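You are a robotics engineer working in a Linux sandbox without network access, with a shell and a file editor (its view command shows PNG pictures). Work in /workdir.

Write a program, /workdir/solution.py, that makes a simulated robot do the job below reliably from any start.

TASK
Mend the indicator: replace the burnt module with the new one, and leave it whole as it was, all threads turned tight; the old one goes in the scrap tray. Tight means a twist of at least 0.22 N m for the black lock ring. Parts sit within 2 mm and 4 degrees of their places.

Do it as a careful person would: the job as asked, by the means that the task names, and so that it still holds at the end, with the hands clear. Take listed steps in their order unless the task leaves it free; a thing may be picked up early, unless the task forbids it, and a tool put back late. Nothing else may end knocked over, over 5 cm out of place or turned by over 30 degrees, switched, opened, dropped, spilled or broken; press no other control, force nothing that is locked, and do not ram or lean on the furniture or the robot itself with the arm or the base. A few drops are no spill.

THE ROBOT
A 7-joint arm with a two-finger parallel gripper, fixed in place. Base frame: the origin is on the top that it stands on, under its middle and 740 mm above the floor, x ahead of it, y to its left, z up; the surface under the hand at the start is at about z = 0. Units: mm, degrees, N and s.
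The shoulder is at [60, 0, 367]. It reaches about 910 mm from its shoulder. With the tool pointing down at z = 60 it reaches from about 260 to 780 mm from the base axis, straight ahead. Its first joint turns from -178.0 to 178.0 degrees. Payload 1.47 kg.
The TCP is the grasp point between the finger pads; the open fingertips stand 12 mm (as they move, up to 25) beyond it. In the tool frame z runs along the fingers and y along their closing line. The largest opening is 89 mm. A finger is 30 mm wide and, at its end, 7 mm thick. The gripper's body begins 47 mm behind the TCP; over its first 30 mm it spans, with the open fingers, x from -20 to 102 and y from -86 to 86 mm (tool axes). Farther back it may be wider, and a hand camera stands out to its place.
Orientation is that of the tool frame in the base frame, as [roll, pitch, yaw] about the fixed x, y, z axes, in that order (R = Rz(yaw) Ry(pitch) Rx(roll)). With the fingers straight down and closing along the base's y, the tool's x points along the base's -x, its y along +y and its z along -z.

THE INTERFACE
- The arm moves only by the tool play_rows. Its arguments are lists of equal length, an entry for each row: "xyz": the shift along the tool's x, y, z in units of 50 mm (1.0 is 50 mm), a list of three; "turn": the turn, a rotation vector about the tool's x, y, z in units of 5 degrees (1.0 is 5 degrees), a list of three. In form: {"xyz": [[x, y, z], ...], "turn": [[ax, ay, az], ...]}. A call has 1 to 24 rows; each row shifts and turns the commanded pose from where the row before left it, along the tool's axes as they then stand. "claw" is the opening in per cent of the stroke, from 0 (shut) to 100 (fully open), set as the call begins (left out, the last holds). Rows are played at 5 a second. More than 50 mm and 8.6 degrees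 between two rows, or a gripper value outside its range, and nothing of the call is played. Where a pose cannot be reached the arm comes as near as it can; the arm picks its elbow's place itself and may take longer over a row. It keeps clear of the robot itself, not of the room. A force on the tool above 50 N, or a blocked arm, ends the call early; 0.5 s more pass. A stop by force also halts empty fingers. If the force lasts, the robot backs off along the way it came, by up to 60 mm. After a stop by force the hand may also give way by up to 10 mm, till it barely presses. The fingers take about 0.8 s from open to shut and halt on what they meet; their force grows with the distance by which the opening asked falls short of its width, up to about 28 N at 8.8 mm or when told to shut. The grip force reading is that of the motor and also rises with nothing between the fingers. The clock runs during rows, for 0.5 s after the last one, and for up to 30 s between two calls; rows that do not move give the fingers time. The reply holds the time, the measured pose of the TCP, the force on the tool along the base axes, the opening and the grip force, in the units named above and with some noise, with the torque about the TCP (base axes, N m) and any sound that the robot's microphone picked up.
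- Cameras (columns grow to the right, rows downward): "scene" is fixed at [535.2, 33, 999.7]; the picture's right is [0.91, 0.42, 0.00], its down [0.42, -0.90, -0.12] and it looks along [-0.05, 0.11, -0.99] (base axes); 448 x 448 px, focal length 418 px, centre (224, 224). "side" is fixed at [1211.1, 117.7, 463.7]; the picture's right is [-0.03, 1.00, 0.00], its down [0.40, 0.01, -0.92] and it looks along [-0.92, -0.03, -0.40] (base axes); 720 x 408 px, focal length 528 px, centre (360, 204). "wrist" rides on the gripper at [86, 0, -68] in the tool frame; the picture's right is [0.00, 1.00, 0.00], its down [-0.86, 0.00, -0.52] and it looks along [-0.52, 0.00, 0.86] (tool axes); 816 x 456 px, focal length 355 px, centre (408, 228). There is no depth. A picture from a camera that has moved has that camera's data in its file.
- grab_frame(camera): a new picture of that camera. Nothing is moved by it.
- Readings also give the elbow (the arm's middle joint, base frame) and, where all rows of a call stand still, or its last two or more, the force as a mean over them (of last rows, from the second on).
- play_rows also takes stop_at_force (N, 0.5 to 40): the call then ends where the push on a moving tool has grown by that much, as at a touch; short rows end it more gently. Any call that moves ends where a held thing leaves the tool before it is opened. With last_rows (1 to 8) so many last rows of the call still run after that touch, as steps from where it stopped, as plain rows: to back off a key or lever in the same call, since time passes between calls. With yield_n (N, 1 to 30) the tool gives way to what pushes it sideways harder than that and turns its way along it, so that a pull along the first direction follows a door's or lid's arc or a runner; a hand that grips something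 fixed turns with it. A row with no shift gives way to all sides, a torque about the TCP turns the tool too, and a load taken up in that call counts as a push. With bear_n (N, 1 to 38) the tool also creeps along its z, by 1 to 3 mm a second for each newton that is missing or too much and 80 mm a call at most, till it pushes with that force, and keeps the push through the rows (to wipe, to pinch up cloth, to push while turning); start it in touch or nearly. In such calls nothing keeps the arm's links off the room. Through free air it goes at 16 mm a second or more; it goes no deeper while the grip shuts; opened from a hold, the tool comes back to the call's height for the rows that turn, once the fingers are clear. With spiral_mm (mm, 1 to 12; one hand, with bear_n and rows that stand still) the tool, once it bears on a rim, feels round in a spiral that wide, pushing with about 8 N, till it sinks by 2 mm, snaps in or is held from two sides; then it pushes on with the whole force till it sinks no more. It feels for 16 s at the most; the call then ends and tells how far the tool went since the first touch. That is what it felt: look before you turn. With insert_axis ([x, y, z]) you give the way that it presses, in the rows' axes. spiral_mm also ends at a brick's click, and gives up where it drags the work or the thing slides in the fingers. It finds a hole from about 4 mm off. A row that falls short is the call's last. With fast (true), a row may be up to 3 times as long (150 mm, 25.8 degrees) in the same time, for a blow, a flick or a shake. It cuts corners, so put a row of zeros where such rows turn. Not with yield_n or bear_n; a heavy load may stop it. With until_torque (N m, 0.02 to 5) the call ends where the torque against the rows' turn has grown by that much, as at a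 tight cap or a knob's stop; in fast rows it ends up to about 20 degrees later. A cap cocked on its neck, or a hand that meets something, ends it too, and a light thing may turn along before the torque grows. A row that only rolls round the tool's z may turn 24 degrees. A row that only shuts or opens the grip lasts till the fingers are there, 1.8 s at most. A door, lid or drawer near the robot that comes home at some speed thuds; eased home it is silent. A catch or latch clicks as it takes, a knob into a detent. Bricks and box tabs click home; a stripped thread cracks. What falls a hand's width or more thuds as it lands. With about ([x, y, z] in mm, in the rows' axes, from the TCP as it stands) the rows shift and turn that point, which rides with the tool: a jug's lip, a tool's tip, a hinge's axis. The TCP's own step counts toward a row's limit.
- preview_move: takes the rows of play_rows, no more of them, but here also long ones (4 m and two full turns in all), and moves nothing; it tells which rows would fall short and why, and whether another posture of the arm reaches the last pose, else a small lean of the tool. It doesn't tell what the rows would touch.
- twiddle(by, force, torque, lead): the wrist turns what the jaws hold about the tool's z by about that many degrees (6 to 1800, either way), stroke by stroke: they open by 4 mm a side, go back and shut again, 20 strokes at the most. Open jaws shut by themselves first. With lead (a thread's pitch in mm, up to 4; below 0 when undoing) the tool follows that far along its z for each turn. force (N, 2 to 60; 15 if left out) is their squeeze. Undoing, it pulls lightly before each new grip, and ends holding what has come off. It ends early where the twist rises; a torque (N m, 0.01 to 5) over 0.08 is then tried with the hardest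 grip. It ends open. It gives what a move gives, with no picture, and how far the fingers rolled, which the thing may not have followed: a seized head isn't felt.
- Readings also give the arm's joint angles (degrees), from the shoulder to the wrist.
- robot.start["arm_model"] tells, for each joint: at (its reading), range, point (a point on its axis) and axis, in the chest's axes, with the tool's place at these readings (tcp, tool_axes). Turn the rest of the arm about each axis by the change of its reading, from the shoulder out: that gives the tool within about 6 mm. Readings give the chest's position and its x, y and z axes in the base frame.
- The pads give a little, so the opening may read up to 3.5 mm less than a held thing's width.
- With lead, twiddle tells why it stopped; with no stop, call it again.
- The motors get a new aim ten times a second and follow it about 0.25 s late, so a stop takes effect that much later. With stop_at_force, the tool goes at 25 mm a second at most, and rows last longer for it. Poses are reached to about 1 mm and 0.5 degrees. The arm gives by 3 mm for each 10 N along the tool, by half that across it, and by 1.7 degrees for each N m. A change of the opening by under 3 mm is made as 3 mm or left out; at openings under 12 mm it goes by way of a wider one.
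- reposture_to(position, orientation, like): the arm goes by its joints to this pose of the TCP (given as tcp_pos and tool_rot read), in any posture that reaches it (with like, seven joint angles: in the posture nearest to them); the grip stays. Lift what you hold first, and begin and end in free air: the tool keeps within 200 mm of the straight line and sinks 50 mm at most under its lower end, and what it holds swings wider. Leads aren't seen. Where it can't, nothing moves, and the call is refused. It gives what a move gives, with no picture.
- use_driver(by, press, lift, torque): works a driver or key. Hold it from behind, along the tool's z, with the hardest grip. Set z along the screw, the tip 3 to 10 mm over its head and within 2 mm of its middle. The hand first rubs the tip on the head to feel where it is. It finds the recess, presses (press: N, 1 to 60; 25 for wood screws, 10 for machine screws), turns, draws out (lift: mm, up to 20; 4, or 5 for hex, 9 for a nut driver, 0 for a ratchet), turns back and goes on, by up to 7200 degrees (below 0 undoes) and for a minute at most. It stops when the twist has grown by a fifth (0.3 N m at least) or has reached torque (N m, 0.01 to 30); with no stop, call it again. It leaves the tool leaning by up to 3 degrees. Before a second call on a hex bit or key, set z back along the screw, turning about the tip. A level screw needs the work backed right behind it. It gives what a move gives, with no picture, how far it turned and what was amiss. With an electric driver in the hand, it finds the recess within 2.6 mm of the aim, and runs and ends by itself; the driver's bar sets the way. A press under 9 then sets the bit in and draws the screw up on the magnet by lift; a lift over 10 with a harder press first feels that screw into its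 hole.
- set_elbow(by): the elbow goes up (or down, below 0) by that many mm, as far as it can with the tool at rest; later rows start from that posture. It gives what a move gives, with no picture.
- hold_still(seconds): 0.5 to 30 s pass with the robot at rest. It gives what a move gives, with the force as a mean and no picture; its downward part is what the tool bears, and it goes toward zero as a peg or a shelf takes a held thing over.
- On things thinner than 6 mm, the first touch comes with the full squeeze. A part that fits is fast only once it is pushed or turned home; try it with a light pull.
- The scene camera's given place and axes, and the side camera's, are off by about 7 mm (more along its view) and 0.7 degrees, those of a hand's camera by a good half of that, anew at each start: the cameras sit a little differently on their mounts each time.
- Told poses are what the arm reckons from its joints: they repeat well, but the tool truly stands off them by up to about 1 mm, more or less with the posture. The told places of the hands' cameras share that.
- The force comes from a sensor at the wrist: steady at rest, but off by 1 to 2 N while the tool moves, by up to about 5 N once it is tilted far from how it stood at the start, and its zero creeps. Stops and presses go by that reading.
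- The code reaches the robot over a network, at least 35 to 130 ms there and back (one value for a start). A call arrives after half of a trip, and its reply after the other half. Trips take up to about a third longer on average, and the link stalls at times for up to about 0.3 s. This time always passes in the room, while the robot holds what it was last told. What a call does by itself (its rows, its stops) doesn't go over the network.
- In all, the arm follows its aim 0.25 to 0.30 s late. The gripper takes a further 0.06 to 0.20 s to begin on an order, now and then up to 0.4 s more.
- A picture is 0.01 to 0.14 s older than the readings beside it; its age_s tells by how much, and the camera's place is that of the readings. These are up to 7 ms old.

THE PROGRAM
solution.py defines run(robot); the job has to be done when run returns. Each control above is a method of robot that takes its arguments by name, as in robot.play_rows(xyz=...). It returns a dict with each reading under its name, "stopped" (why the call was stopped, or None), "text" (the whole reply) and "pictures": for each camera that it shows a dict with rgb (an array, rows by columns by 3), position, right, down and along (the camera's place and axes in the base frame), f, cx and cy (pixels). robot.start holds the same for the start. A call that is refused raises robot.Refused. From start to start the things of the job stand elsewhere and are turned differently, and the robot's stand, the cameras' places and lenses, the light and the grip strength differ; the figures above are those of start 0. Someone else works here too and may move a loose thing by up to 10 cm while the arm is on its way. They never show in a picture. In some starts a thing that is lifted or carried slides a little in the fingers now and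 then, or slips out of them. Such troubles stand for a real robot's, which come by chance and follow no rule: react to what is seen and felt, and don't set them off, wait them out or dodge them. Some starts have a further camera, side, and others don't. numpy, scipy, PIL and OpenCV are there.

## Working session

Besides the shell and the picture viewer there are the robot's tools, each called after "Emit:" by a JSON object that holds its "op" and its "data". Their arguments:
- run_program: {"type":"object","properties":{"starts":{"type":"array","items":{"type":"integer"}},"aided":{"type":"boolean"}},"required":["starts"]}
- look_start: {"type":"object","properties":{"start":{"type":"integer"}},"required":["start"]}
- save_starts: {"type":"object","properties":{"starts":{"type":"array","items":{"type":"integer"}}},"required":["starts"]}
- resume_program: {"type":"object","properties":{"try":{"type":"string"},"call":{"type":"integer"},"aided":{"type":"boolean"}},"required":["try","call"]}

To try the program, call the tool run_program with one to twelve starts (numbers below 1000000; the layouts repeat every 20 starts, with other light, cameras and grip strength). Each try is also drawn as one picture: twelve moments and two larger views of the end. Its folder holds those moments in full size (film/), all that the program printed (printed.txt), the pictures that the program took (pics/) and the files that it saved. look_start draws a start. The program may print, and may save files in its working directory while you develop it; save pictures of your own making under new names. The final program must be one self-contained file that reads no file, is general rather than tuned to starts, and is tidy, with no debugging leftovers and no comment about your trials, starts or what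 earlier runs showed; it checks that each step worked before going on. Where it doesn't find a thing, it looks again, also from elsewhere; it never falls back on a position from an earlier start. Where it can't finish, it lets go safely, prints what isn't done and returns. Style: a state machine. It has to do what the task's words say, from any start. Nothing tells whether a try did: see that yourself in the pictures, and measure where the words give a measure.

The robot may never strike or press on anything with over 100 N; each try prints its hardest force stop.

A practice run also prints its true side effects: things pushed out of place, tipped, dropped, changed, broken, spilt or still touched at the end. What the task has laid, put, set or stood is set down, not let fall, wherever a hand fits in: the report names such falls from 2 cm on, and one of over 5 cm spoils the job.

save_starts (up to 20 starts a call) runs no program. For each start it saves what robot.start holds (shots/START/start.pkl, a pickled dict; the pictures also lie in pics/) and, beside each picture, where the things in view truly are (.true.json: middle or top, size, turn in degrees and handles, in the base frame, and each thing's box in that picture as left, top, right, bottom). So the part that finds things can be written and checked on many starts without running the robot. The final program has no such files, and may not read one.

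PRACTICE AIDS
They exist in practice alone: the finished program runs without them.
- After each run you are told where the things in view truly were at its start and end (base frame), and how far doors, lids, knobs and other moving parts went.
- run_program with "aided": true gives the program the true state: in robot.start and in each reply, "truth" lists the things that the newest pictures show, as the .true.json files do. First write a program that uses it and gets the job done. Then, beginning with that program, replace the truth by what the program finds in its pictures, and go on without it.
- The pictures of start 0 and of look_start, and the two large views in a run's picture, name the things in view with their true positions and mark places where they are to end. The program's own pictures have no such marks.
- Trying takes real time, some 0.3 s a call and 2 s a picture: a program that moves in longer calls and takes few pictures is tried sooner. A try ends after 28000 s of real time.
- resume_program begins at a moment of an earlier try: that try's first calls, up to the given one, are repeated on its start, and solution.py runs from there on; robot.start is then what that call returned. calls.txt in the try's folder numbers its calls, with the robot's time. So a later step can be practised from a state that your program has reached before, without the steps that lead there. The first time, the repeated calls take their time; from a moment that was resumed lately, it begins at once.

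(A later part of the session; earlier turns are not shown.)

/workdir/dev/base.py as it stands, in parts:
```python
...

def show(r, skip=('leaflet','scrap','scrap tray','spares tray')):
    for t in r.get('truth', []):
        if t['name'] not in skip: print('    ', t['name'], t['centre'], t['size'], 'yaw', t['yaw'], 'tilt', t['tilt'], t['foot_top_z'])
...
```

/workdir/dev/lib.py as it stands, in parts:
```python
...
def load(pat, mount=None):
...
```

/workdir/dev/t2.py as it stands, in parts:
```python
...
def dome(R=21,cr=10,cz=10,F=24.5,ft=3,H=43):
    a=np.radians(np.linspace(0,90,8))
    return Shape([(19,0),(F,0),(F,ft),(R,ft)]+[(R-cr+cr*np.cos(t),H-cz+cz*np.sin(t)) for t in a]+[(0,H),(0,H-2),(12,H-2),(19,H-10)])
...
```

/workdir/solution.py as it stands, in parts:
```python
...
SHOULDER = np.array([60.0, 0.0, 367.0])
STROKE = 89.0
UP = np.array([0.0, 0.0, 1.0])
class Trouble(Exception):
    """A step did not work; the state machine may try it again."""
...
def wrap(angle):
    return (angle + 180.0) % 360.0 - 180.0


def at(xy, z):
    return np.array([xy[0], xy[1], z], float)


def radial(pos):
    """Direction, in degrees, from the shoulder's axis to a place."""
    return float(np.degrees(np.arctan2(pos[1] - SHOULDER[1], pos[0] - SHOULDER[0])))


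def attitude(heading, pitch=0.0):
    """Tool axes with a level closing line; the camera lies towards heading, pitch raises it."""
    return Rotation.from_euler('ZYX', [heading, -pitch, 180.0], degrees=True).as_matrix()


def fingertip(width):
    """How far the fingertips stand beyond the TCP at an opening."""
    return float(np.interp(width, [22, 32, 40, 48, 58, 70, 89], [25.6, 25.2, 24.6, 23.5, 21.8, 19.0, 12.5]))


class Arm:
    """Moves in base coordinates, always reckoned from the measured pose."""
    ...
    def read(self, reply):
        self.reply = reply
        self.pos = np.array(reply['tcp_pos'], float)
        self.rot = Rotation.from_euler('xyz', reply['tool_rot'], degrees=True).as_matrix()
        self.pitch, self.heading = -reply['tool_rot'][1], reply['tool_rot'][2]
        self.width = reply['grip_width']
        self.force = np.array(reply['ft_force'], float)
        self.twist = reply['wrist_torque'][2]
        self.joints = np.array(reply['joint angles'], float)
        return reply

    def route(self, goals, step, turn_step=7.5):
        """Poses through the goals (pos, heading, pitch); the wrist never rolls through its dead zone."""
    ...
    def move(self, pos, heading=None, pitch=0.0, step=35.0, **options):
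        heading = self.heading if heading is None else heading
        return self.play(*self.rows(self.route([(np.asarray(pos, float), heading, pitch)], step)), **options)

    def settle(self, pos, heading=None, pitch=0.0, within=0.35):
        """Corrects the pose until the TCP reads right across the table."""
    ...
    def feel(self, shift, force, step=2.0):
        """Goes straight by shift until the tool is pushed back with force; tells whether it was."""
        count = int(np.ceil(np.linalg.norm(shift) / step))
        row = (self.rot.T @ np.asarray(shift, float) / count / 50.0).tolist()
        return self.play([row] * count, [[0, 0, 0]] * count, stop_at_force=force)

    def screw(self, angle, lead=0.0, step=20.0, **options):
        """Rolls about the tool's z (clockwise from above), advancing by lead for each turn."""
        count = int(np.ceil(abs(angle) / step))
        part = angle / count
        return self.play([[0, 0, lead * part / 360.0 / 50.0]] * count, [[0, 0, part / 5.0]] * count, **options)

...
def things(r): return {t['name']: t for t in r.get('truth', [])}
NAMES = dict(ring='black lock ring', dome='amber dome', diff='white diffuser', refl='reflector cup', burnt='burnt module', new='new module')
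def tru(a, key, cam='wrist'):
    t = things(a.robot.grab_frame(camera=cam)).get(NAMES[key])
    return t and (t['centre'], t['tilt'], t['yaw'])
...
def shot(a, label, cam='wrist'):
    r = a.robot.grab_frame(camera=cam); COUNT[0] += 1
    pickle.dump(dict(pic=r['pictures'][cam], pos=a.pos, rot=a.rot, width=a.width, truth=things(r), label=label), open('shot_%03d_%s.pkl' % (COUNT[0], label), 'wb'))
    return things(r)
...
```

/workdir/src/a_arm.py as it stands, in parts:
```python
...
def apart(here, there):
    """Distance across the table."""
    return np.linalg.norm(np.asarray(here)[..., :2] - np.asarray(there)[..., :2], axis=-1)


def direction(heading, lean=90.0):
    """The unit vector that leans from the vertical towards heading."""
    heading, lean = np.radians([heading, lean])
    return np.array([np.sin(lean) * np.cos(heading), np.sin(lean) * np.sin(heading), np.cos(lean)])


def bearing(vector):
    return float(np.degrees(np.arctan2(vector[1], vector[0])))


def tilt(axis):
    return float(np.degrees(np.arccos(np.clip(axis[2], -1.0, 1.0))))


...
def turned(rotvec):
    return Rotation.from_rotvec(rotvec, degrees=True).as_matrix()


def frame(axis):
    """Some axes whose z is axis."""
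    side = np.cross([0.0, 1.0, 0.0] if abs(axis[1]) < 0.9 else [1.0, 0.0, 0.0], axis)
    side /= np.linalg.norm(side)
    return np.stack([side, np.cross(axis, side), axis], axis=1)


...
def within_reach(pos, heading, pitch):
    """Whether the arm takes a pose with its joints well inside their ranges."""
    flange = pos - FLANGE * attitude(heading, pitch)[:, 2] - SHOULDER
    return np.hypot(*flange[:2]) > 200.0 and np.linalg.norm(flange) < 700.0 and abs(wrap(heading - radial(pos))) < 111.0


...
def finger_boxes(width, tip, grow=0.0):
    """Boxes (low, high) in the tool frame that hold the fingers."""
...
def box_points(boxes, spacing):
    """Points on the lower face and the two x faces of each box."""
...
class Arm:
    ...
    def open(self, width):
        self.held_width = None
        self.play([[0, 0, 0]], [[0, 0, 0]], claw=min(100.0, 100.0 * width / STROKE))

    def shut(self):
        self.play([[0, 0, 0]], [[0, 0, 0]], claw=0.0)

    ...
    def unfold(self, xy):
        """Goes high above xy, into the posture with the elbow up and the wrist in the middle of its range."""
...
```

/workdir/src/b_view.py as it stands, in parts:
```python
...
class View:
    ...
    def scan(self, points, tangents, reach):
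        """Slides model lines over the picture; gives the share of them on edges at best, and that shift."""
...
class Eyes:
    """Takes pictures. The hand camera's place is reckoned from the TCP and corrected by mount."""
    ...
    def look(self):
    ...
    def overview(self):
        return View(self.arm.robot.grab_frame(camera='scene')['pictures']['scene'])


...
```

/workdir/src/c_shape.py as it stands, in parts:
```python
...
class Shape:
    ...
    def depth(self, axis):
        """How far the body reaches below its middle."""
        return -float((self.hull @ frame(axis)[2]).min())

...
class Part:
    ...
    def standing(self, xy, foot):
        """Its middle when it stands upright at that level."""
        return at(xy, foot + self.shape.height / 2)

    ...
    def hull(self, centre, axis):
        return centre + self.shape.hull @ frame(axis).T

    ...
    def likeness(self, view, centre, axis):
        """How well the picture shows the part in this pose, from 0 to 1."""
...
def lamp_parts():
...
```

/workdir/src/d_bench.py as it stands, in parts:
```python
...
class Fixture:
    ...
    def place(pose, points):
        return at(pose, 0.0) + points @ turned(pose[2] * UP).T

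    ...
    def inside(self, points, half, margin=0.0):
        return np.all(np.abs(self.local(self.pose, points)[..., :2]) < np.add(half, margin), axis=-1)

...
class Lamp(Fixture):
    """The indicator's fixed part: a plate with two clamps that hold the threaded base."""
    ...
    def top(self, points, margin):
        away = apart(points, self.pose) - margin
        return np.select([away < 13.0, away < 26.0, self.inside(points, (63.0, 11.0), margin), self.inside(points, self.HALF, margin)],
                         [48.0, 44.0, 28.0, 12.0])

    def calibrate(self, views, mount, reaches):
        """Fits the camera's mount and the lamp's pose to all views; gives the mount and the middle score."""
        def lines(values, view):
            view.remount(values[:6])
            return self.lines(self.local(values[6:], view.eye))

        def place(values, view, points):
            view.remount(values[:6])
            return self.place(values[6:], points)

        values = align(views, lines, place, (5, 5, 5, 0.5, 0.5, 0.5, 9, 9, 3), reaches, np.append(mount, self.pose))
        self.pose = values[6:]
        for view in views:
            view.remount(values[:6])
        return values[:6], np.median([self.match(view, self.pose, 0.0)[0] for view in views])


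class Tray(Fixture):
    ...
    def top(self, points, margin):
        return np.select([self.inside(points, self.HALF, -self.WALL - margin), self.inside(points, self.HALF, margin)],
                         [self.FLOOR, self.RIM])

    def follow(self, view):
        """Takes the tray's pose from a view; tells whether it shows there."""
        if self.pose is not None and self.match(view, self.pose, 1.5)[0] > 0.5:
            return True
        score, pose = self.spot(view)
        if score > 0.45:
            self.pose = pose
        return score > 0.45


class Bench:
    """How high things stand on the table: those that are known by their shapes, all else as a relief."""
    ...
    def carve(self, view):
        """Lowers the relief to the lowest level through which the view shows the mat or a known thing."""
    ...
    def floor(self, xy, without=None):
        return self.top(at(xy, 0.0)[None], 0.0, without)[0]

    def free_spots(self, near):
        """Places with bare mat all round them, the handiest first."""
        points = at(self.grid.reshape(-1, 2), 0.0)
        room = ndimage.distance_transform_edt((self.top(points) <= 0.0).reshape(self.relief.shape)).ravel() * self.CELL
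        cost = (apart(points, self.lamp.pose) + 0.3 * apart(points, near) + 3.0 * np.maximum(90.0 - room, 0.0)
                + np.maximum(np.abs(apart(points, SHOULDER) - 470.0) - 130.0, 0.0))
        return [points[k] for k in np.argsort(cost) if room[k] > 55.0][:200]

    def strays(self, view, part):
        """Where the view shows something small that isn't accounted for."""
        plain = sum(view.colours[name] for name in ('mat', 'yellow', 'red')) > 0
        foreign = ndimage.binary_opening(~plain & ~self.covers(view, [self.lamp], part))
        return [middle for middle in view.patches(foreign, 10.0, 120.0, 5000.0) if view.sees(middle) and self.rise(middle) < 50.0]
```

```bash
cd /workdir && sed -i 's/pose, 1.5)\[0\] > 0.5:/pose, 1.5)[0] > 0.55:/; s/if score > 0.45:/if score > 0.55:/; s/return score > 0.45/return score > 0.55/' src/d_bench.py && cat > src/e_hand.py <<'E'


# ---------------------------------------------------------------- the hand

def finger_points(width):
    return box_points(finger_boxes(width, fingertip(width)), 7.5)


def righting(lean):
    """The pitch at which a part stands upright whose axis is lean in the tool frame."""
    return float(np.degrees(np.arctan2(lean[0], -lean[2])))


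class Hand:
    """Takes the gripper and its load about, clear of all that stands on the bench.

    offset and lean are the middle and the axis of the load in the tool frame."""

    CRUISE, PITCHES = 55.0, (-30.0, 55.0)

    def __init__(self, arm, bench):
        self.arm, self.bench = arm, bench
        self.load = self.offset = self.lean = None

    def load_pose(self):
        return self.arm.pos + self.arm.rot @ self.offset, self.arm.rot @ self.lean

    def hold(self, part, centre, axis):
        arm = self.arm
        self.load, self.offset, self.lean = part, (centre - arm.pos) @ arm.rot, axis @ arm.rot
        arm.held_width, part.centre = arm.width, None

    def lose(self):
        """Notes that the load lies somewhere under the hand."""
        part, centre = self.load, self.load_pose()[0]
        part.centre, part.axis = part.standing(centre, self.bench.floor(centre)), UP
        self.load = self.arm.held_width = None

    def outline(self):
        """Points of the fingers and the load, in the tool frame."""
        fingers = finger_points(self.arm.width)
        return fingers if self.load is None else np.vstack([fingers, self.load.hull(self.offset, self.lean)])

    def room(self, points, pos, rot, margin, without=None):
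        """How far points of the tool frame are above what stands within margin of them."""
        world = pos + points @ rot.T
        return (world[:, 2] - self.bench.top(world, margin, without)).min()

    def safe_level(self, poses):
        """The lowest height at which the hand may pass through poses."""
        points, level = np.vstack([BODY, self.outline()]), 0.0
        for pos, heading, pitch in poses:
            world = at(pos, 0.0) + points @ attitude(heading, pitch).T
            level = max(level, (np.maximum(self.bench.top(world, 10.0) + 12.0, self.CRUISE) - world[:, 2]).max())
        return level

    def above(self, pos, heading, pitch):
        return at(pos, max(pos[2], self.safe_level([(pos, heading, pitch)])))

    def rise(self, level):
        arm = self.arm
        if level > arm.pos[2] + 1.0:
            arm.move(at(arm.pos, level), arm.heading, arm.pitch, step=15.0)

    def hover(self, pos, heading, pitch):
        """Goes up, across and down, to pos or as little above it as is safe."""
        arm = self.arm
        goal = self.above(pos, heading, pitch)
        level = self.safe_level([(arm.pos, arm.heading, arm.pitch), *arm.route(goal, heading, pitch, 12.0)])
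        self.rise(level)
        arm.move(at(goal, max(level, goal[2])), heading, pitch)
        if level > goal[2] + 1.0:
            arm.move(goal, heading, pitch, step=15.0)
        if np.linalg.norm(arm.pos - goal) > 6.0:
            raise Trouble('the arm does not get there')

    def vantage(self, point, distance, wish, shun=None):
        """A free pose that points at point from about that distance, with a heading near wish and unlike shun."""
        options = product(range(-180, 180, 15), range(-30, 41, 10))
        for swing, pitch in sorted(options, key=lambda option: abs(option[0]) + 9.0 * abs(option[1])):
            heading = wish + swing
            pos = point - distance * attitude(heading, pitch)[:, 2]
            if within_reach(pos, heading, pitch) and (shun is None or abs(wrap(heading - shun)) > 35.0):
                free = self.above(pos, heading, pitch)
                if free[2] < pos[2] + 60.0 and within_reach(free, heading, pitch):
                    return free, heading, pitch
        raise Trouble('there is no way to look there')

    def grip_pose(self, part, wish):
        """A free pose and an opening to take a part with, so that it can be set down as upright as may be."""
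        flat = abs(part.axis[2]) > np.cos(np.radians(6.0))
        options = []
        for heading in wish + np.arange(-180.0, 180.0, 15.0) if flat else bearing(part.axis) + np.array([0.0, 180.0]):
            square = righting(part.axis @ attitude(heading))
            for pitch in (*range(-30, 51, 10), *([] if flat or not -30.0 < square < 50.0 else [square])):
                needed = righting(part.axis @ attitude(heading, pitch))
                possible = np.clip(needed, *self.PITCHES)
                cost = abs(wrap(heading - wish)) / 8.0 + abs(pitch) + 1.2 * abs(possible) + 3.0 * abs(needed - possible)
                options += [(cost + 2.0 * lift + 14.0 - gap, heading, pitch, lift, 2.0 * part.shape.radius + gap)
                            for lift, gap in product((0.0, 2.0, 4.0, 6.0), (14.0, 7.0))]
        for _, heading, pitch, lift, opening in sorted(options):
            rot = attitude(heading, pitch)
            bite = part.bite if part.axis @ rot[:, 2] < -0.8 else 6.0
            pos = part.centre + (bite - fingertip(part.width)) * rot[:, 2] + lift * UP
            fingers = box_points(finger_boxes(opening, fingertip(part.width)), 7.5)
            if within_reach(pos, heading, pitch) and self.room(fingers, pos, rot, 1.5, part) > 0.8 \
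                    and self.room(BODY, pos, rot, 8.0) > 8.0 and within_reach(self.above(pos, heading, pitch), heading, pitch):
                return pos, heading, pitch, opening
        raise Trouble('the fingers do not get at it')

    def put_pose(self, spots, wish):
        """A free pose at which the load stands on one of spots, which are ranked."""
        upright = np.clip(righting(self.lean), *self.PITCHES)
        outline, fingers = self.outline(), finger_points(2.0 * self.load.shape.radius + 14.0)
        options = product(range(len(spots)), range(-90, 91, 30), (0, -10, 10, -20, 20))
        for rank, swing, slant in sorted(options, key=lambda option: option[0] + abs(option[1]) / 2.0 + 25.0 * abs(option[2])):
            spot, heading, pitch = spots[rank], wish + swing, upright + slant
            rot = attitude(heading, pitch)
            pos = at(spot - rot @ self.offset, self.bench.floor(spot) - (outline @ rot[2]).min())
            if within_reach(pos, heading, pitch) and self.room(fingers, pos, rot, 3.0) > -1.0 \
                    and self.room(BODY, pos, rot, 10.0) > 10.0 and within_reach(self.above(pos, heading, pitch), heading, pitch):
                return pos, heading, pitch
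        raise Trouble('there is no room to set it down')

    def reach_in(self, pos, heading, pitch):
        """Lowers the open fingers round a part."""
        arm = self.arm
        self.hover(pos, heading, pitch)
        arm.settle(at(pos, arm.pos[2]), heading, pitch)
        if arm.feel((pos[2] - arm.pos[2]) * UP, 5.0, 4.0) and arm.pos[2] > pos[2] + 2.0:
            raise Trouble('the fingers land on something')

    def squeeze(self, part):
        self.arm.shut()
        if not part.width - 3.0 < self.arm.width < 2.0 * part.shape.radius + 2.0:
            raise Trouble(f'the fingers shut at {self.arm.width:.0f} mm')

    def set_down(self, pos, heading, pitch):
        """Lowers the load till it touches, and lets go if that is where it should."""
        arm = self.arm
        self.hover(pos, heading, pitch)
        touched = arm.feel((pos[2] + 7.0 - arm.pos[2]) * UP, 4.0, 4.0) or arm.feel(-14.0 * UP, 3.0, 1.0)
        if not touched or arm.pos[2] > pos[2] + 8.0:
            raise Trouble('it does not land where it should')
        self.release()

    def release(self):
        arm, part = self.arm, self.load
        part.centre, part.axis = self.load_pose()
        self.load = None
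        arm.open(2.0 * part.shape.radius + 14.0)
        self.clear()

    def clear(self):
        arm = self.arm
        self.rise(self.safe_level([(arm.pos, arm.heading, arm.pitch)]))
E
cat > src/f_find.py <<'E'


# ---------------------------------------------------------------- finding things

def every_axis():
    """Directions some 20 degrees apart."""
    counts = {15: 6, 30: 10, 50: 14, 70: 17, 90: 18, 110: 17, 130: 14, 150: 10, 165: 6}
    return [UP, -UP] + [direction(heading, lean) for lean, count in counts.items()
                        for heading in np.linspace(0.0, 360.0, count, endpoint=False)]


class Finder:
    """Finds the fixtures and the parts; where a thing does not show, it looks from elsewhere."""

    SURE, LIKELY = 0.68, 0.5

    def __init__(self, hand, eyes):
        self.hand, self.eyes, self.arm, self.bench = hand, eyes, hand.arm, hand.bench

    def look_round(self, pos, swings):
        views = []
        for swing in sorted(swings, key=lambda swing: swing * wrap(radial(pos) - self.arm.heading)):
            self.arm.move(pos, radial(pos) + swing)
            views.append(self.eyes.look())
        return views

    def first_views(self):
        yield self.eyes.look()
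        yield self.eyes.overview()
        for heading in (0.0, 50.0, -50.0, 100.0, -100.0):
            self.arm.unfold(SHOULDER + 440.0 * direction(heading))
            yield from self.look_round(self.arm.pos, (-90.0, 90.0))

    def survey(self):
        """Finds the lamp, calibrates the hand camera on it and maps its surroundings."""
        lamp, eyes = self.bench.lamp, self.eyes
        for view in self.first_views():
            score, pose = lamp.spot(view)
            if score < 0.55:
                continue
            self.arm.unfold(pose)
            high = self.look_round(at(pose, HIGH), (-100.0, -35.0, 35.0, 100.0))
            score, pose = max((lamp.spot(view) for view in high), key=first)
            if score < 0.55:
                continue
            lamp.pose = pose
            eyes.mount, _ = lamp.calibrate(high, np.zeros(6), (10, 8, 6, 4, 3, 2, 2))
            self.take_in(*high)
            low = [self.view_of(at(lamp.pose, 60.0), 75.0, radial(lamp.pose) + swing)
                   for swing in sorted((-100.0, -35.0, 35.0, 100.0), key=lambda swing: swing * wrap(radial(pose) - self.arm.heading))]
            eyes.mount, score = lamp.calibrate(high + low, eyes.mount, (6, 4, 3, 2, 2, 1.5, 1.5))
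            if score > 0.55:
                return
        raise Trouble('the indicator is nowhere to be seen')

    def take_in(self, *views):
        for view, tray in product(views, self.bench.trays):
            tray.follow(view)
        for view in views:
            self.bench.carve(view)

    def view_of(self, point, distance, wish, shun=None):
        self.hand.hover(*self.hand.vantage(point, distance, wish, shun))
        return self.eyes.look()

    def wide_views(self, point):
        """Views of the surroundings of point, then of the whole bench."""
        lamp = self.bench.lamp.pose
        middles = [at(point, 0.0), at(lamp, 0.0), *(SHOULDER * (1, 1, 0) + 480.0 * direction(radial(lamp) + swing) for swing in (35, -35))]
        for (middle, distance), swing in product(zip(middles, (190.0, 280.0, HIGH, HIGH)), (-90.0, 90.0, 0.0)):
            try:
                pose = self.hand.vantage(middle, distance, radial(middle) + swing)
            except Trouble:
                continue
            self.hand.hover(*pose)
            view = self.eyes.look()
            self.take_in(view)
            yield view

    def find_tray(self, tray):
        """Makes sure of a tray's pose from close by."""
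        def confirmed():
            view = self.view_of(at(tray.pose, 0.0), 120.0, radial(tray.pose))
            self.take_in(view)
            return tray.follow(view)

        if tray.pose is not None and confirmed():
            return
        for view in self.wide_views(self.bench.lamp.pose if tray.pose is None else tray.pose):
            if tray.follow(view) and confirmed():
                return
        raise Trouble(f'the {tray.name} is nowhere to be seen')

    def judge(self, part, views, centre, axis, spread):
        """Fits a pose to all views; gives its likeness with it."""
        centre, axis = part.fit([view.coarse for view in views], centre, axis, spread, (4, 3, 2))
        centre, axis = part.fit(views, centre, axis, spread, (3, 2.5, 2, 1.5, 1.5))
        taken = any(np.linalg.norm(other.centre - centre) < 4.0 for other in self.bench.parts
                    if other is not part and other.centre is not None and apart(other.centre, self.bench.lamp.pose) > 5.0)
        return 0.0 if taken else np.mean([part.likeness(view, centre, axis) for view in views]), centre, axis

    def study(self, part, centre, axis, wish):
        """Looks closely from two sides; where the part shows near centre, notes its pose."""
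        main = self.hand.vantage(centre, 70.0, wish)
        side = main[1] + (70.0 if wrap(main[1] - radial(centre)) < 0.0 else -70.0)
        views = [self.view_of(centre, 70.0, side, main[1]), self.view_of(centre, 70.0, wish)]
        for tray in self.bench.trays:
            tray.follow(views[1])
        best = max((self.judge(part, views, start, axis, (2.0, 2.0, 1.0, 2.0, 2.0, 2.0))
                    for start in (centre, part.scan(views[1].coarse, centre, axis, 30.0)[1])), key=first)
        if best[0] < self.SURE:
            levels = {self.bench.floor(centre + 30.0 * direction(heading), part) for heading in range(0, 360, 45)}
            levels = {min(level, 90.0) for level in levels | {self.bench.floor(centre, part), centre[2] - part.shape.depth(axis)}}
            guesses = [(*part.scan(view.coarse, at(centre, level + part.shape.depth(trial)), trial, 40.0), trial)
                       for view, level, trial in product(views, {6 * round(level / 6) for level in levels}, every_axis())]
            for _, start, trial in sorted(guesses, key=first, reverse=True)[:24]:
                other = self.judge(part, views, start, trial, (5.0, 5.0, 8.0, 10.0, 10.0, 10.0))
                best = other if other[0] > best[0] + 0.04 else best
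        if best[0] > self.LIKELY:
            _, part.centre, part.axis = best
        return best[0] > self.LIKELY

    def find(self, part, wish):
        """Finds a part: where it was last, else among the stray things round there, else in the lamp."""
        last = part.centre
        if self.study(part, last, part.axis, wish):
            return
        tried = []
        for view in self.wide_views(last):
            for stray in sorted(self.bench.strays(view, part), key=lambda stray: apart(stray, last)):
                if all(apart(stray, other) > 20.0 for other in tried):
                    tried.append(stray)
                    if self.study(part, part.standing(stray, self.bench.floor(stray, part)), UP, wish):
                        return
        raise Trouble(f'the {part.name} is nowhere to be seen')

    def measure(self, part, centre, axis):
        """The place of a part between the fingers whose height and axis are known."""
        view = self.eyes.look()
        found, _ = part.fit([view], centre, axis, (1.0, 1.0, 0.01, 0.01, 0.01, 0.01), (4, 3, 2.5, 2, 1.5, 1.5))
        return found if apart(found, centre) < 3.0 and part.likeness(view, found, axis) > 0.3 else centre

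    def check_load(self):
        """Follows the load if it has slid in the fingers."""
        hand, rot, view = self.hand, self.arm.rot, self.eyes.look()
        part, (centre, axis) = hand.load, hand.load_pose()
        best = (part.likeness(view, centre, axis) + 0.08, centre, axis)
        for sink, turn in product((0.0, 3.0, 6.0, 10.0), (0.0, -8.0, 8.0, -16.0, 16.0)):
            pose = part.fit([view], centre - sink * UP, turned(turn * rot[:, 1]) @ axis, (1.0, 0.3, 3.0, 0.3, 5.0, 0.01), axes=rot)
            best = max(best, (part.likeness(view, *pose) - 0.002 * (sink + abs(turn)), *pose), key=first)
        hand.hold(part, *best[1:])
E
cat > src/g_job.py <<'E'


# ---------------------------------------------------------------- the job

class State(Enum):
    SURVEY = auto()
    UNSCREW = auto()
    NEXT = auto()
    LOCATE = auto()
    PICK = auto()
    PARK = auto()
    SCRAP = auto()
    SEAT = auto()
    TIGHTEN = auto()
    VERIFY = auto()
    LEAVE = auto()
    END = auto()


class Job:
    """The state machine. Its agenda lists the parts, each with the state that puts it where it is to go."""

    LEAD, SWING, MOST_SETBACKS = 2.0, 80.0, 25

    def __init__(self, robot):
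        self.parts = self.new, self.burnt, reflector, diffuser, self.dome, self.ring = lamp_parts()
        self.lamp, self.bin, self.spares = Lamp(self.dome), Tray('scrap tray', 'red'), Tray('spares tray', 'yellow')
        self.bench = Bench(self.lamp, (self.bin, self.spares), self.parts)
        self.robot, self.arm = robot, Arm(robot)
        self.hand = Hand(self.arm, self.bench)
        self.finder = Finder(self.hand, Eyes(self.arm))
        self.stack = [self.new, reflector, diffuser, self.dome, self.ring]
        self.agenda = [*((part, State.PARK) for part in self.stack[:0:-1]), (self.burnt, State.SCRAP),
                       *((part, State.SEAT) for part in self.stack)]
        self.headings = {}
        self.setbacks, self.tight = 0, False
        self.handlers = {State.SURVEY: self.survey, State.UNSCREW: self.unscrew, State.NEXT: self.next, State.LOCATE: self.locate,
                         State.PICK: self.pick, State.PARK: self.park, State.SCRAP: self.scrap, State.SEAT: self.seat,
                         State.TIGHTEN: self.tighten, State.VERIFY: self.verify, State.LEAVE: self.leave}

    def run(self):
        state = State.SURVEY
        while state is not State.END:
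            try:
                state = self.handlers[state]()
            except (Trouble, self.robot.Refused) as trouble:
                state = self.recover(state, trouble)
        self.report()

    @property
    def part(self):
        return self.agenda[0][0]

    @property
    def goal(self):
        return self.agenda[0][1]

    def wish(self, part):
        """The heading for a part: the one it was set down with, so that it goes back turned as it was."""
        return self.headings.get(part, radial(part.centre))

    def in_seat(self, part):
        return apart(part.centre, part.home) < 1.8 and abs(part.centre[2] - part.home[2]) < 1.6 and tilt(part.axis) < 4.0

    # ------------------------------------------------------------ states

    def survey(self):
        self.arm.open(STROKE)
        self.finder.survey()
        for part in self.parts:
            part.home = part.standing(self.lamp.pose, part.seat)
            part.centre = None if part is self.new else part.home
        self.ring.centre = self.ring.standing(self.lamp.pose, Lamp.TIGHT)
        return State.UNSCREW

    def take_ring(self, swing):
        """Shuts the fingers on the lock ring, wherever it is on its thread."""
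        arm, ring = self.arm, self.ring
        pos, heading = ring.centre + (fingertip(ring.width) - ring.bite) * UP, radial(ring.centre) + swing
        arm.open(2.0 * ring.shape.radius + 14.0)
        if np.linalg.norm(arm.pos - pos) > 5.0:
            self.hand.reach_in(pos, heading, 0.0)
        arm.settle(pos, heading)
        self.hand.squeeze(ring)

    def turn_ring(self, angle, step, **options):
        """Turns the gripped ring, clockwise if angle is above zero; tells whether the twist stopped it."""
        arm, ring = self.arm, self.ring
        before = arm.heading
        stopped = arm.screw(angle, self.LEAD, step, **options)
        foot = ring.centre[2] - ring.shape.height / 2 + self.LEAD * wrap(arm.heading - before) / 360.0
        ring.centre = ring.standing(ring.centre, np.clip(foot, Lamp.TIGHT, ring.seat))
        return stopped

    def unscrew(self):
        for _ in range(10):
            self.take_ring(-self.SWING)
            self.turn_ring(-2.0 * self.SWING, 20.0)
            self.hand.hold(self.ring, self.ring.centre, UP)
            centre = self.hand.load_pose()[0]
            if centre[2] > self.ring.home[2] - 2.5 and not self.arm.feel(5.0 * UP, 4.0, 1.0):
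                return State.PARK
            self.hand.load, self.ring.centre = None, centre
        raise Trouble('the lock ring does not come off')

    def next(self):
        self.agenda.pop(0)
        if not self.agenda:
            return State.TIGHTEN
        part = self.part
        if part.centre is None:
            self.finder.find_tray(self.spares)
            part.centre = part.standing(self.spares.pose, Tray.FLOOR)
        return State.PICK if part.centre is part.home else State.LOCATE

    def locate(self):
        part = self.part
        self.arm.open(STROKE)
        self.finder.find(part, self.wish(part))
        arrived = {State.PARK: lambda: apart(part.centre, self.lamp.pose) > 95.0,
                   State.SCRAP: lambda: self.bin.pose is not None and self.bin.inside(part.centre, Tray.HALF, -8.0) and part.centre[2] < 18.0,
                   State.SEAT: lambda: self.in_seat(part)}
        return State.NEXT if arrived[self.goal]() else State.PICK

    def pick(self):
        part, hand, finder = self.part, self.hand, self.finder
        untouched = part.centre is part.home
        pos, heading, pitch, opening = hand.grip_pose(part, self.wish(part))
        self.arm.open(opening)
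        hand.reach_in(pos, heading, pitch)
        if untouched:
            part.home = finder.measure(part, part.home, UP)
            self.new.home = self.burnt.home
        hand.squeeze(part)
        centre = part.centre - ((part.centre - self.arm.pos) @ self.arm.rot[:, 1]) * self.arm.rot[:, 1]
        hand.hold(part, finder.measure(part, centre, part.axis), part.axis)
        return self.goal

    def put(self, spots):
        hand, part = self.hand, self.hand.load
        wish = self.headings[part] = radial(spots[0])
        hand.hover(*hand.put_pose(spots, wish))
        self.finder.check_load()
        pos, self.headings[part], pitch = hand.put_pose(spots, wish)
        hand.set_down(pos, self.headings[part], pitch)
        part.centre, part.axis = part.standing(part.centre, self.bench.floor(part.centre, part)), UP
        return State.LOCATE

    def park(self):
        return self.put(self.bench.free_spots(self.arm.pos))

    def scrap(self):
        self.finder.find_tray(self.bin)
        spots = sorted(product((-22.0, 0.0, 22.0), (-18.0, 0.0, 18.0), (0.0,)), key=np.linalg.norm)
        return self.put(self.bin.place(self.bin.pose, np.array(spots)))

    def seat(self):
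        arm, hand, part = self.arm, self.hand, self.part
        heading = radial(self.lamp.pose)
        for checked in (False, True):
            pitch = righting(hand.lean)
            if abs(pitch) > 8.0:
                return State.PARK
            aim = part.home - attitude(heading, pitch) @ hand.offset
            if not checked:
                hand.hover(aim, heading, pitch)
                self.finder.check_load()
        entry = self.bench.floor(part.home) + 3.0 - part.seat
        for nudge in (0.0, 0.0, 0.8, -0.8, 1.6, -1.6):
            arm.settle(aim + entry * UP + nudge * direction(heading), heading, pitch)
            if arm.feel(-(entry + 4.0) * UP, 3.0, 1.0) and arm.pos[2] < aim[2] + 1.5:
                hand.release()
                self.headings[part] = heading
                part.centre, part.axis = part.home.copy(), UP
                return State.LOCATE
            hand.rise(aim[2] + entry)
        raise Trouble(f'the {part.name} does not go into its seat')

    def tighten(self):
        for _ in range(12):
            self.take_ring(self.SWING)
            if not self.turn_ring(2.0 * self.SWING, 10.0, until_torque=0.15):
                continue
            self.turn_ring(-8.0, 2.0)
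            if self.turn_ring(24.0, 1.0, until_torque=0.55):
                self.tight = True
                self.arm.open(STROKE)
                self.hand.clear()
                return State.VERIFY
        raise Trouble('the lock ring does not get tight')

    def verify(self):
        for part, foot in ((self.ring, Lamp.TIGHT), (self.dome, self.dome.seat)):
            part.centre, part.home = part.standing(part.home, foot), part.standing(part.home, foot)
            self.finder.find(part, self.wish(part))
            if not self.in_seat(part):
                print(f'the {part.name} does not look seated')
        return State.LEAVE

    def leave(self):
        self.hand.clear()
        self.hand.hover(at(self.lamp.pose, 250.0), radial(self.lamp.pose), 0.0)
        return State.END

    # ------------------------------------------------------------ setbacks

    def recover(self, state, trouble):
        print(f'{state.name.lower()}: {trouble}')
        self.setbacks += 1
        if state is State.LEAVE:
            return State.END
        if isinstance(trouble, Dropped):
            self.hand.lose()
        if self.setbacks > self.MOST_SETBACKS:
            return State.LEAVE
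        if self.hand.load is not None:
            return State.PARK
        if state in (State.SURVEY, State.UNSCREW, State.TIGHTEN, State.VERIFY):
            return state
        return State.LOCATE

    def report(self):
        for part, goal in self.agenda:
            print(f'not done: {goal.name.lower()} the {part.name}')
        print('the indicator is mended' if self.tight else 'not done: tighten the lock ring')


def run(robot):
    Job(robot).run()
E
cat > dev/rec.py <<'E'


# ---- development recorder (not part of the final program)
import pickle as _pk, time as _tm
np.set_printoptions(precision=2, suppress=True, linewidth=200)
_TRUE={'new module':'new module','burnt module':'burnt module','reflector':'reflector cup','diffuser':'white diffuser','dome':'amber dome','lock ring':'black lock ring'}
_S=dict(n=0, truth={}, job=None, clock=0.0, tag='', reply=None, save=True, frame=None)
def _t(part):
    t=_S['truth'].get(_TRUE[part.name]); return t and (t['centre'], 'tilt', t['tilt'], 'yaw', t['yaw'])
def _log(*a): print('%6.1f'%_S['clock'], *a)
class _Robot:
    def __init__(s, r): s.r=r; s.start=r.start; s.Refused=r.Refused
    def __getattr__(s, name):
        f=getattr(s.r, name)
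        def call(**kw):
            r=f(**kw); _S['clock']=r.get('clock', _S['clock'])
            if name=='grab_frame': _S['truth']={t['name']:t for t in r.get('truth', [])}; _S['frame']=r['pictures'][kw['camera']]
            else: _S['reply']=r
            st=r.get('stopped')
            if st and 'asked' not in st: _log('   STOP', name, st[:200], r.get('tcp_pos'), r.get('ft_force'))
            for k,v in r.items():
                if ('sound' in k or 'heard' in k) and v: _log('   SOUND', k, v)
            return r
        return call
def _wrap(cls, name, after=None, before=None):
    f=getattr(cls, name)
    def g(self, *a, **k):
        m=before(self, *a, **k) if before else None
        r=f(self, *a, **k)
        if after: after(self, r, m, *a, **k)
        return r
    setattr(cls, name, g)
def _look(self, v, m):
    _S['n']+=1; j=_S['job']; p=dict(_S['frame']); rgb=p.pop('rgb'); v.n=_S['n']
    if _S['save']:
        held=j.hand.load and (j.hand.load.name, *j.hand.load_pose())
        _pk.dump(dict(pic=p, png=cv2.imencode('.png', np.asarray(rgb))[1], eye=v.told_eye, pos=v.hand[0], rot=v.hand[1], width=v.hand[2], mount=self.mount, truth=_S['truth'], held=held,
                      parts={q.name:(q.centre,q.axis,q.home) for q in j.parts}, lamp=j.lamp.pose), open('shot_%03d_%s.pkl'%(_S['n'], _S['tag']), 'wb'))
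_wrap(Eyes, 'look', _look)
def _state(name):
    def b(j):
        p=j.agenda[0][0].name.replace(' ','') if j.agenda else ''
        _S['tag']=name+'_'+p; _log(name.upper(), p, 'q', j.arm.joints.round(0))
    _wrap(Job, name, None, b)
for _n in 'survey unscrew locate pick park scrap seat tighten verify leave'.split(): _state(_n)
_wrap(Lamp, 'calibrate', lambda s, r, m, *a: _log('  cal', r[0], 'score %.2f'%r[1], s.pose, _t(s.dome)))
_J=[]
_wrap(Finder, 'judge', lambda s, r, m, *a: _J.append(r))
def _study(s, r, m, part, *a):
    b=max(_J, key=first); _log('  study', part.name, r, 'like %.2f/%.2f n%d'%(max(x[0] for x in _J[:2]), b[0], len(_J)), part.centre, 'tilt %.1f'%tilt(part.axis), '#%d'%_S['n'], 'T', _t(part)); _J.clear()
_wrap(Finder, 'study', _study)
_wrap(Finder, 'measure', lambda s, r, m, part, c, ax: _log('  measure', part.name, r, 'd', r-c, 'tcp', s.arm.pos, 'h %.1f p %.1f w %.1f'%(s.arm.heading, s.arm.pitch, s.arm.width), '#%d'%_S['n'], 'T', _t(part)))
_wrap(Finder, 'check_load', lambda s, r, m: _log('  load', s.hand.load_pose()[0], 'moved', s.hand.offset-m[0], 'lean %.1f>%.1f'%(righting(m[1]), righting(s.hand.lean)), 'w', s.arm.width, '#%d'%_S['n'], 'T', _t(s.hand.load)), lambda s: (s.hand.offset, s.hand.lean))
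_wrap(Finder, 'find_tray', lambda s, r, m, t: _log('  tray', t.name, t.pose, 'T', (_S['truth'].get(t.name) or {}).get('centre')))
def _feel(s, r, m, shift, *a):
    h=_S['job'].hand; x=''
    if h.load is not None:
        c=h.load_pose()[0]; x='foot %.1f'%(c[2]-h.load.shape.height/2)
        if apart(c, h.load.home)<5: x+=' off %s'%(c-h.load.home)[:2]
    _log('  feel %.1f'%shift[2], r, s.pos, 'p %.1f'%s.pitch, _S['reply']['ft_force'], x)
_wrap(Arm, 'feel', _feel)
_wrap(Job, 'turn_ring', lambda s, r, m, *a, **k: _log('  turn', a, k, r, 'by %.1f'%wrap(m-s.arm.heading), s.arm.pos, _S['reply']['ft_force'], 'Tz', s.arm.twist, 'w', s.arm.width), lambda s, *a, **k: s.arm.heading)
_HOOKS=[]
def run(robot):
    j=_S['job']=Job(_Robot(robot))
    for h in _HOOKS: h(j)
    j.run(); _log('end; setbacks', j.setbacks, 'cpu %.0f'%_tm.process_time())
E
cat > mk.sh <<'E'
#!/bin/bash
# mk.sh [extra files]: builds solution.py from src/, with dev extras appended
cd /workdir && cat src/*.py "$@" > solution.py && python3 -m py_compile solution.py && wc -l solution.py
E
chmod +x mk.sh && ./mk.sh dev/rec.py && python3 -m pyflakes solution.py 2>&1 | head
```

```text
1347 solution.py
python3.13: No module named pyflakes
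```

Emit:
{"op": "run_program", "data": {"starts": [30], "aided": true}}

```text
start 30: the program ran to its end; ended at 4590 s after 2443 calls; force stops 0; side effects: none; picture: runs/019_start30/film.png
truly, at the start (base frame, mm): new module middle [652.0, -40.0, 11.0], turned 169.0 degrees; amber dome middle [500.0, 20.0, 65.0], turned 180.0 degrees; black lock ring middle [500.0, 20.0, 43.0], turned 180.0 degrees; scrap top [280.0, -70.0, 4.0], turned 180.0 degrees; leaflet middle [579.0, -278.0, 133.0], turned 178.0 degrees; scrap tray middle [280.0, -70.0, 10.0], turned 180.0 degrees
truly, at the end (base frame, mm): new module middle [501.0, 20.0, 51.0], turned 175.0 degrees; amber dome middle [501.0, 20.0, 65.0], turned 180.0 degrees; black lock ring middle [500.0, 20.0, 48.0], turned -20.0 degrees; burnt module middle [254.0, -55.0, 11.0], turned 155.0 degrees; scrap top [280.0, -70.0, 4.0], turned 180.0 degrees; spares tray middle [652.0, -40.0, 10.0], turned 169.0 degrees; scrap tray middle [280.0, -70.0, 10.0], turned 180.0 degrees; leaflet middle [579.0, -278.0, 133.0], turned 178.0 degrees
13.   4.  66.  -3.]
4215.5   study lock ring False like 0.42/0.42 n26 [499.94  19.57  48.  ] tilt 0.0 #571 T ([500.0, 20.0, 48.0], 'tilt', 0, 'yaw', -20.0)
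4233.8   study lock ring False like 0.11/0.12 n26 [499.94  19.57  48.  ] tilt 0.0 #574 T ([500.0, 20.0, 48.0], 'tilt', 0, 'yaw', -20.0)
4253.9   study lock ring False like 0.00/0.10 n26 [499.94  19.57  48.  ] tilt 0.0 #577 T ([500.0, 20.0, 48.0], 'tilt', 0, 'yaw', -20.0)
4268.6   study lock ring False like 0.00/0.08 n26 [499.94  19.57  48.  ] tilt 0.0 #579 T ([500.0, 20.0, 48.0], 'tilt', 0, 'yaw', -20.0)
4289.4   study lock ring False like 0.00/0.04 n26 [499.94  19.57  48.  ] tilt 0.0 #581 T ([500.0, 20.0, 48.0], 'tilt', 0, 'yaw', -20.0)
4303.6   study lock ring False like 0.05/0.18 n26 [499.94  19.57  48.  ] tilt 0.0 #583 T ([500.0, 20.0, 48.0], 'tilt', 0, 'yaw', -20.0)
4354.7   study lock ring False like 0.05/0.16 n26 [499.94  19.57  48.  ] tilt 0.0 #591 T ([500.0, 20.0, 48.0], 'tilt', 0, 'yaw', -20.0)
4369.2   study lock ring False like 0.01/0.04 n26 [499.94  19.57  48.  ] tilt 0.0 #593 T ([500.0, 20.0, 48.0], 'tilt', 0, 'yaw', -20.0)
locate: the lock ring is nowhere to be seen
4399.7 LOCATE lockring q [ 70. -40. -83. 110. -41.  80.  30.]
4412.1   study lock ring False like 0.44/0.44 n26 [499.94  19.57  48.  ] tilt 0.0 #599 T ([500.0, 20.0, 48.0], 'tilt', 0, 'yaw', -20.0)
4431.3   study lock ring False like 0.12/0.16 n26 [499.94  19.57  48.  ] tilt 0.0 #602 T ([500.0, 20.0, 48.0], 'tilt', 0, 'yaw', -20.0)
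4451.7   study lock ring False like 0.00/0.10 n26 [499.94  19.57  48.  ] tilt 0.0 #605 T ([500.0, 20.0, 48.0], 'tilt', 0, 'yaw', -20.0)
4462.2   study lock ring False like 0.00/0.04 n26 [499.94  19.57  48.  ] tilt 0.0 #607 T ([500.0, 20.0, 48.0], 'tilt', 0, 'yaw', -20.0)
4492.1   study lock ring False like 0.06/0.19 n26 [499.94  19.57  48.  ] tilt 0.0 #612 T ([500.0, 20.0, 48.0], 'tilt', 0, 'yaw', -20.0)
4526.8   study lock ring False like 0.00/0.03 n26 [499.94  19.57  48.  ] tilt 0.0 #617 T ([500.0, 20.0, 48.0], 'tilt', 0, 'yaw', -20.0)
4550.1   study lock ring False like 0.05/0.08 n26 [499.94  19.57  48.  ] tilt 0.0 #620 T ([500.0, 20.0, 48.0], 'tilt', 0, 'yaw', -20.0)
4561.1   study lock ring False like 0.05/0.14 n26 [499.94  19.57  48.  ] tilt 0.0 #622 T ([500.0, 20.0, 48.0], 'tilt', 0, 'yaw', -20.0)
locate: the lock ring is nowhere to be seen
4585.1 LEAVE lockring q [ 66. -25. -88. 112. -26.  71.  20.]
not done: seat the lock ring
not done: tighten the lock ring
4589.8 end; setbacks 26 cpu 678
```

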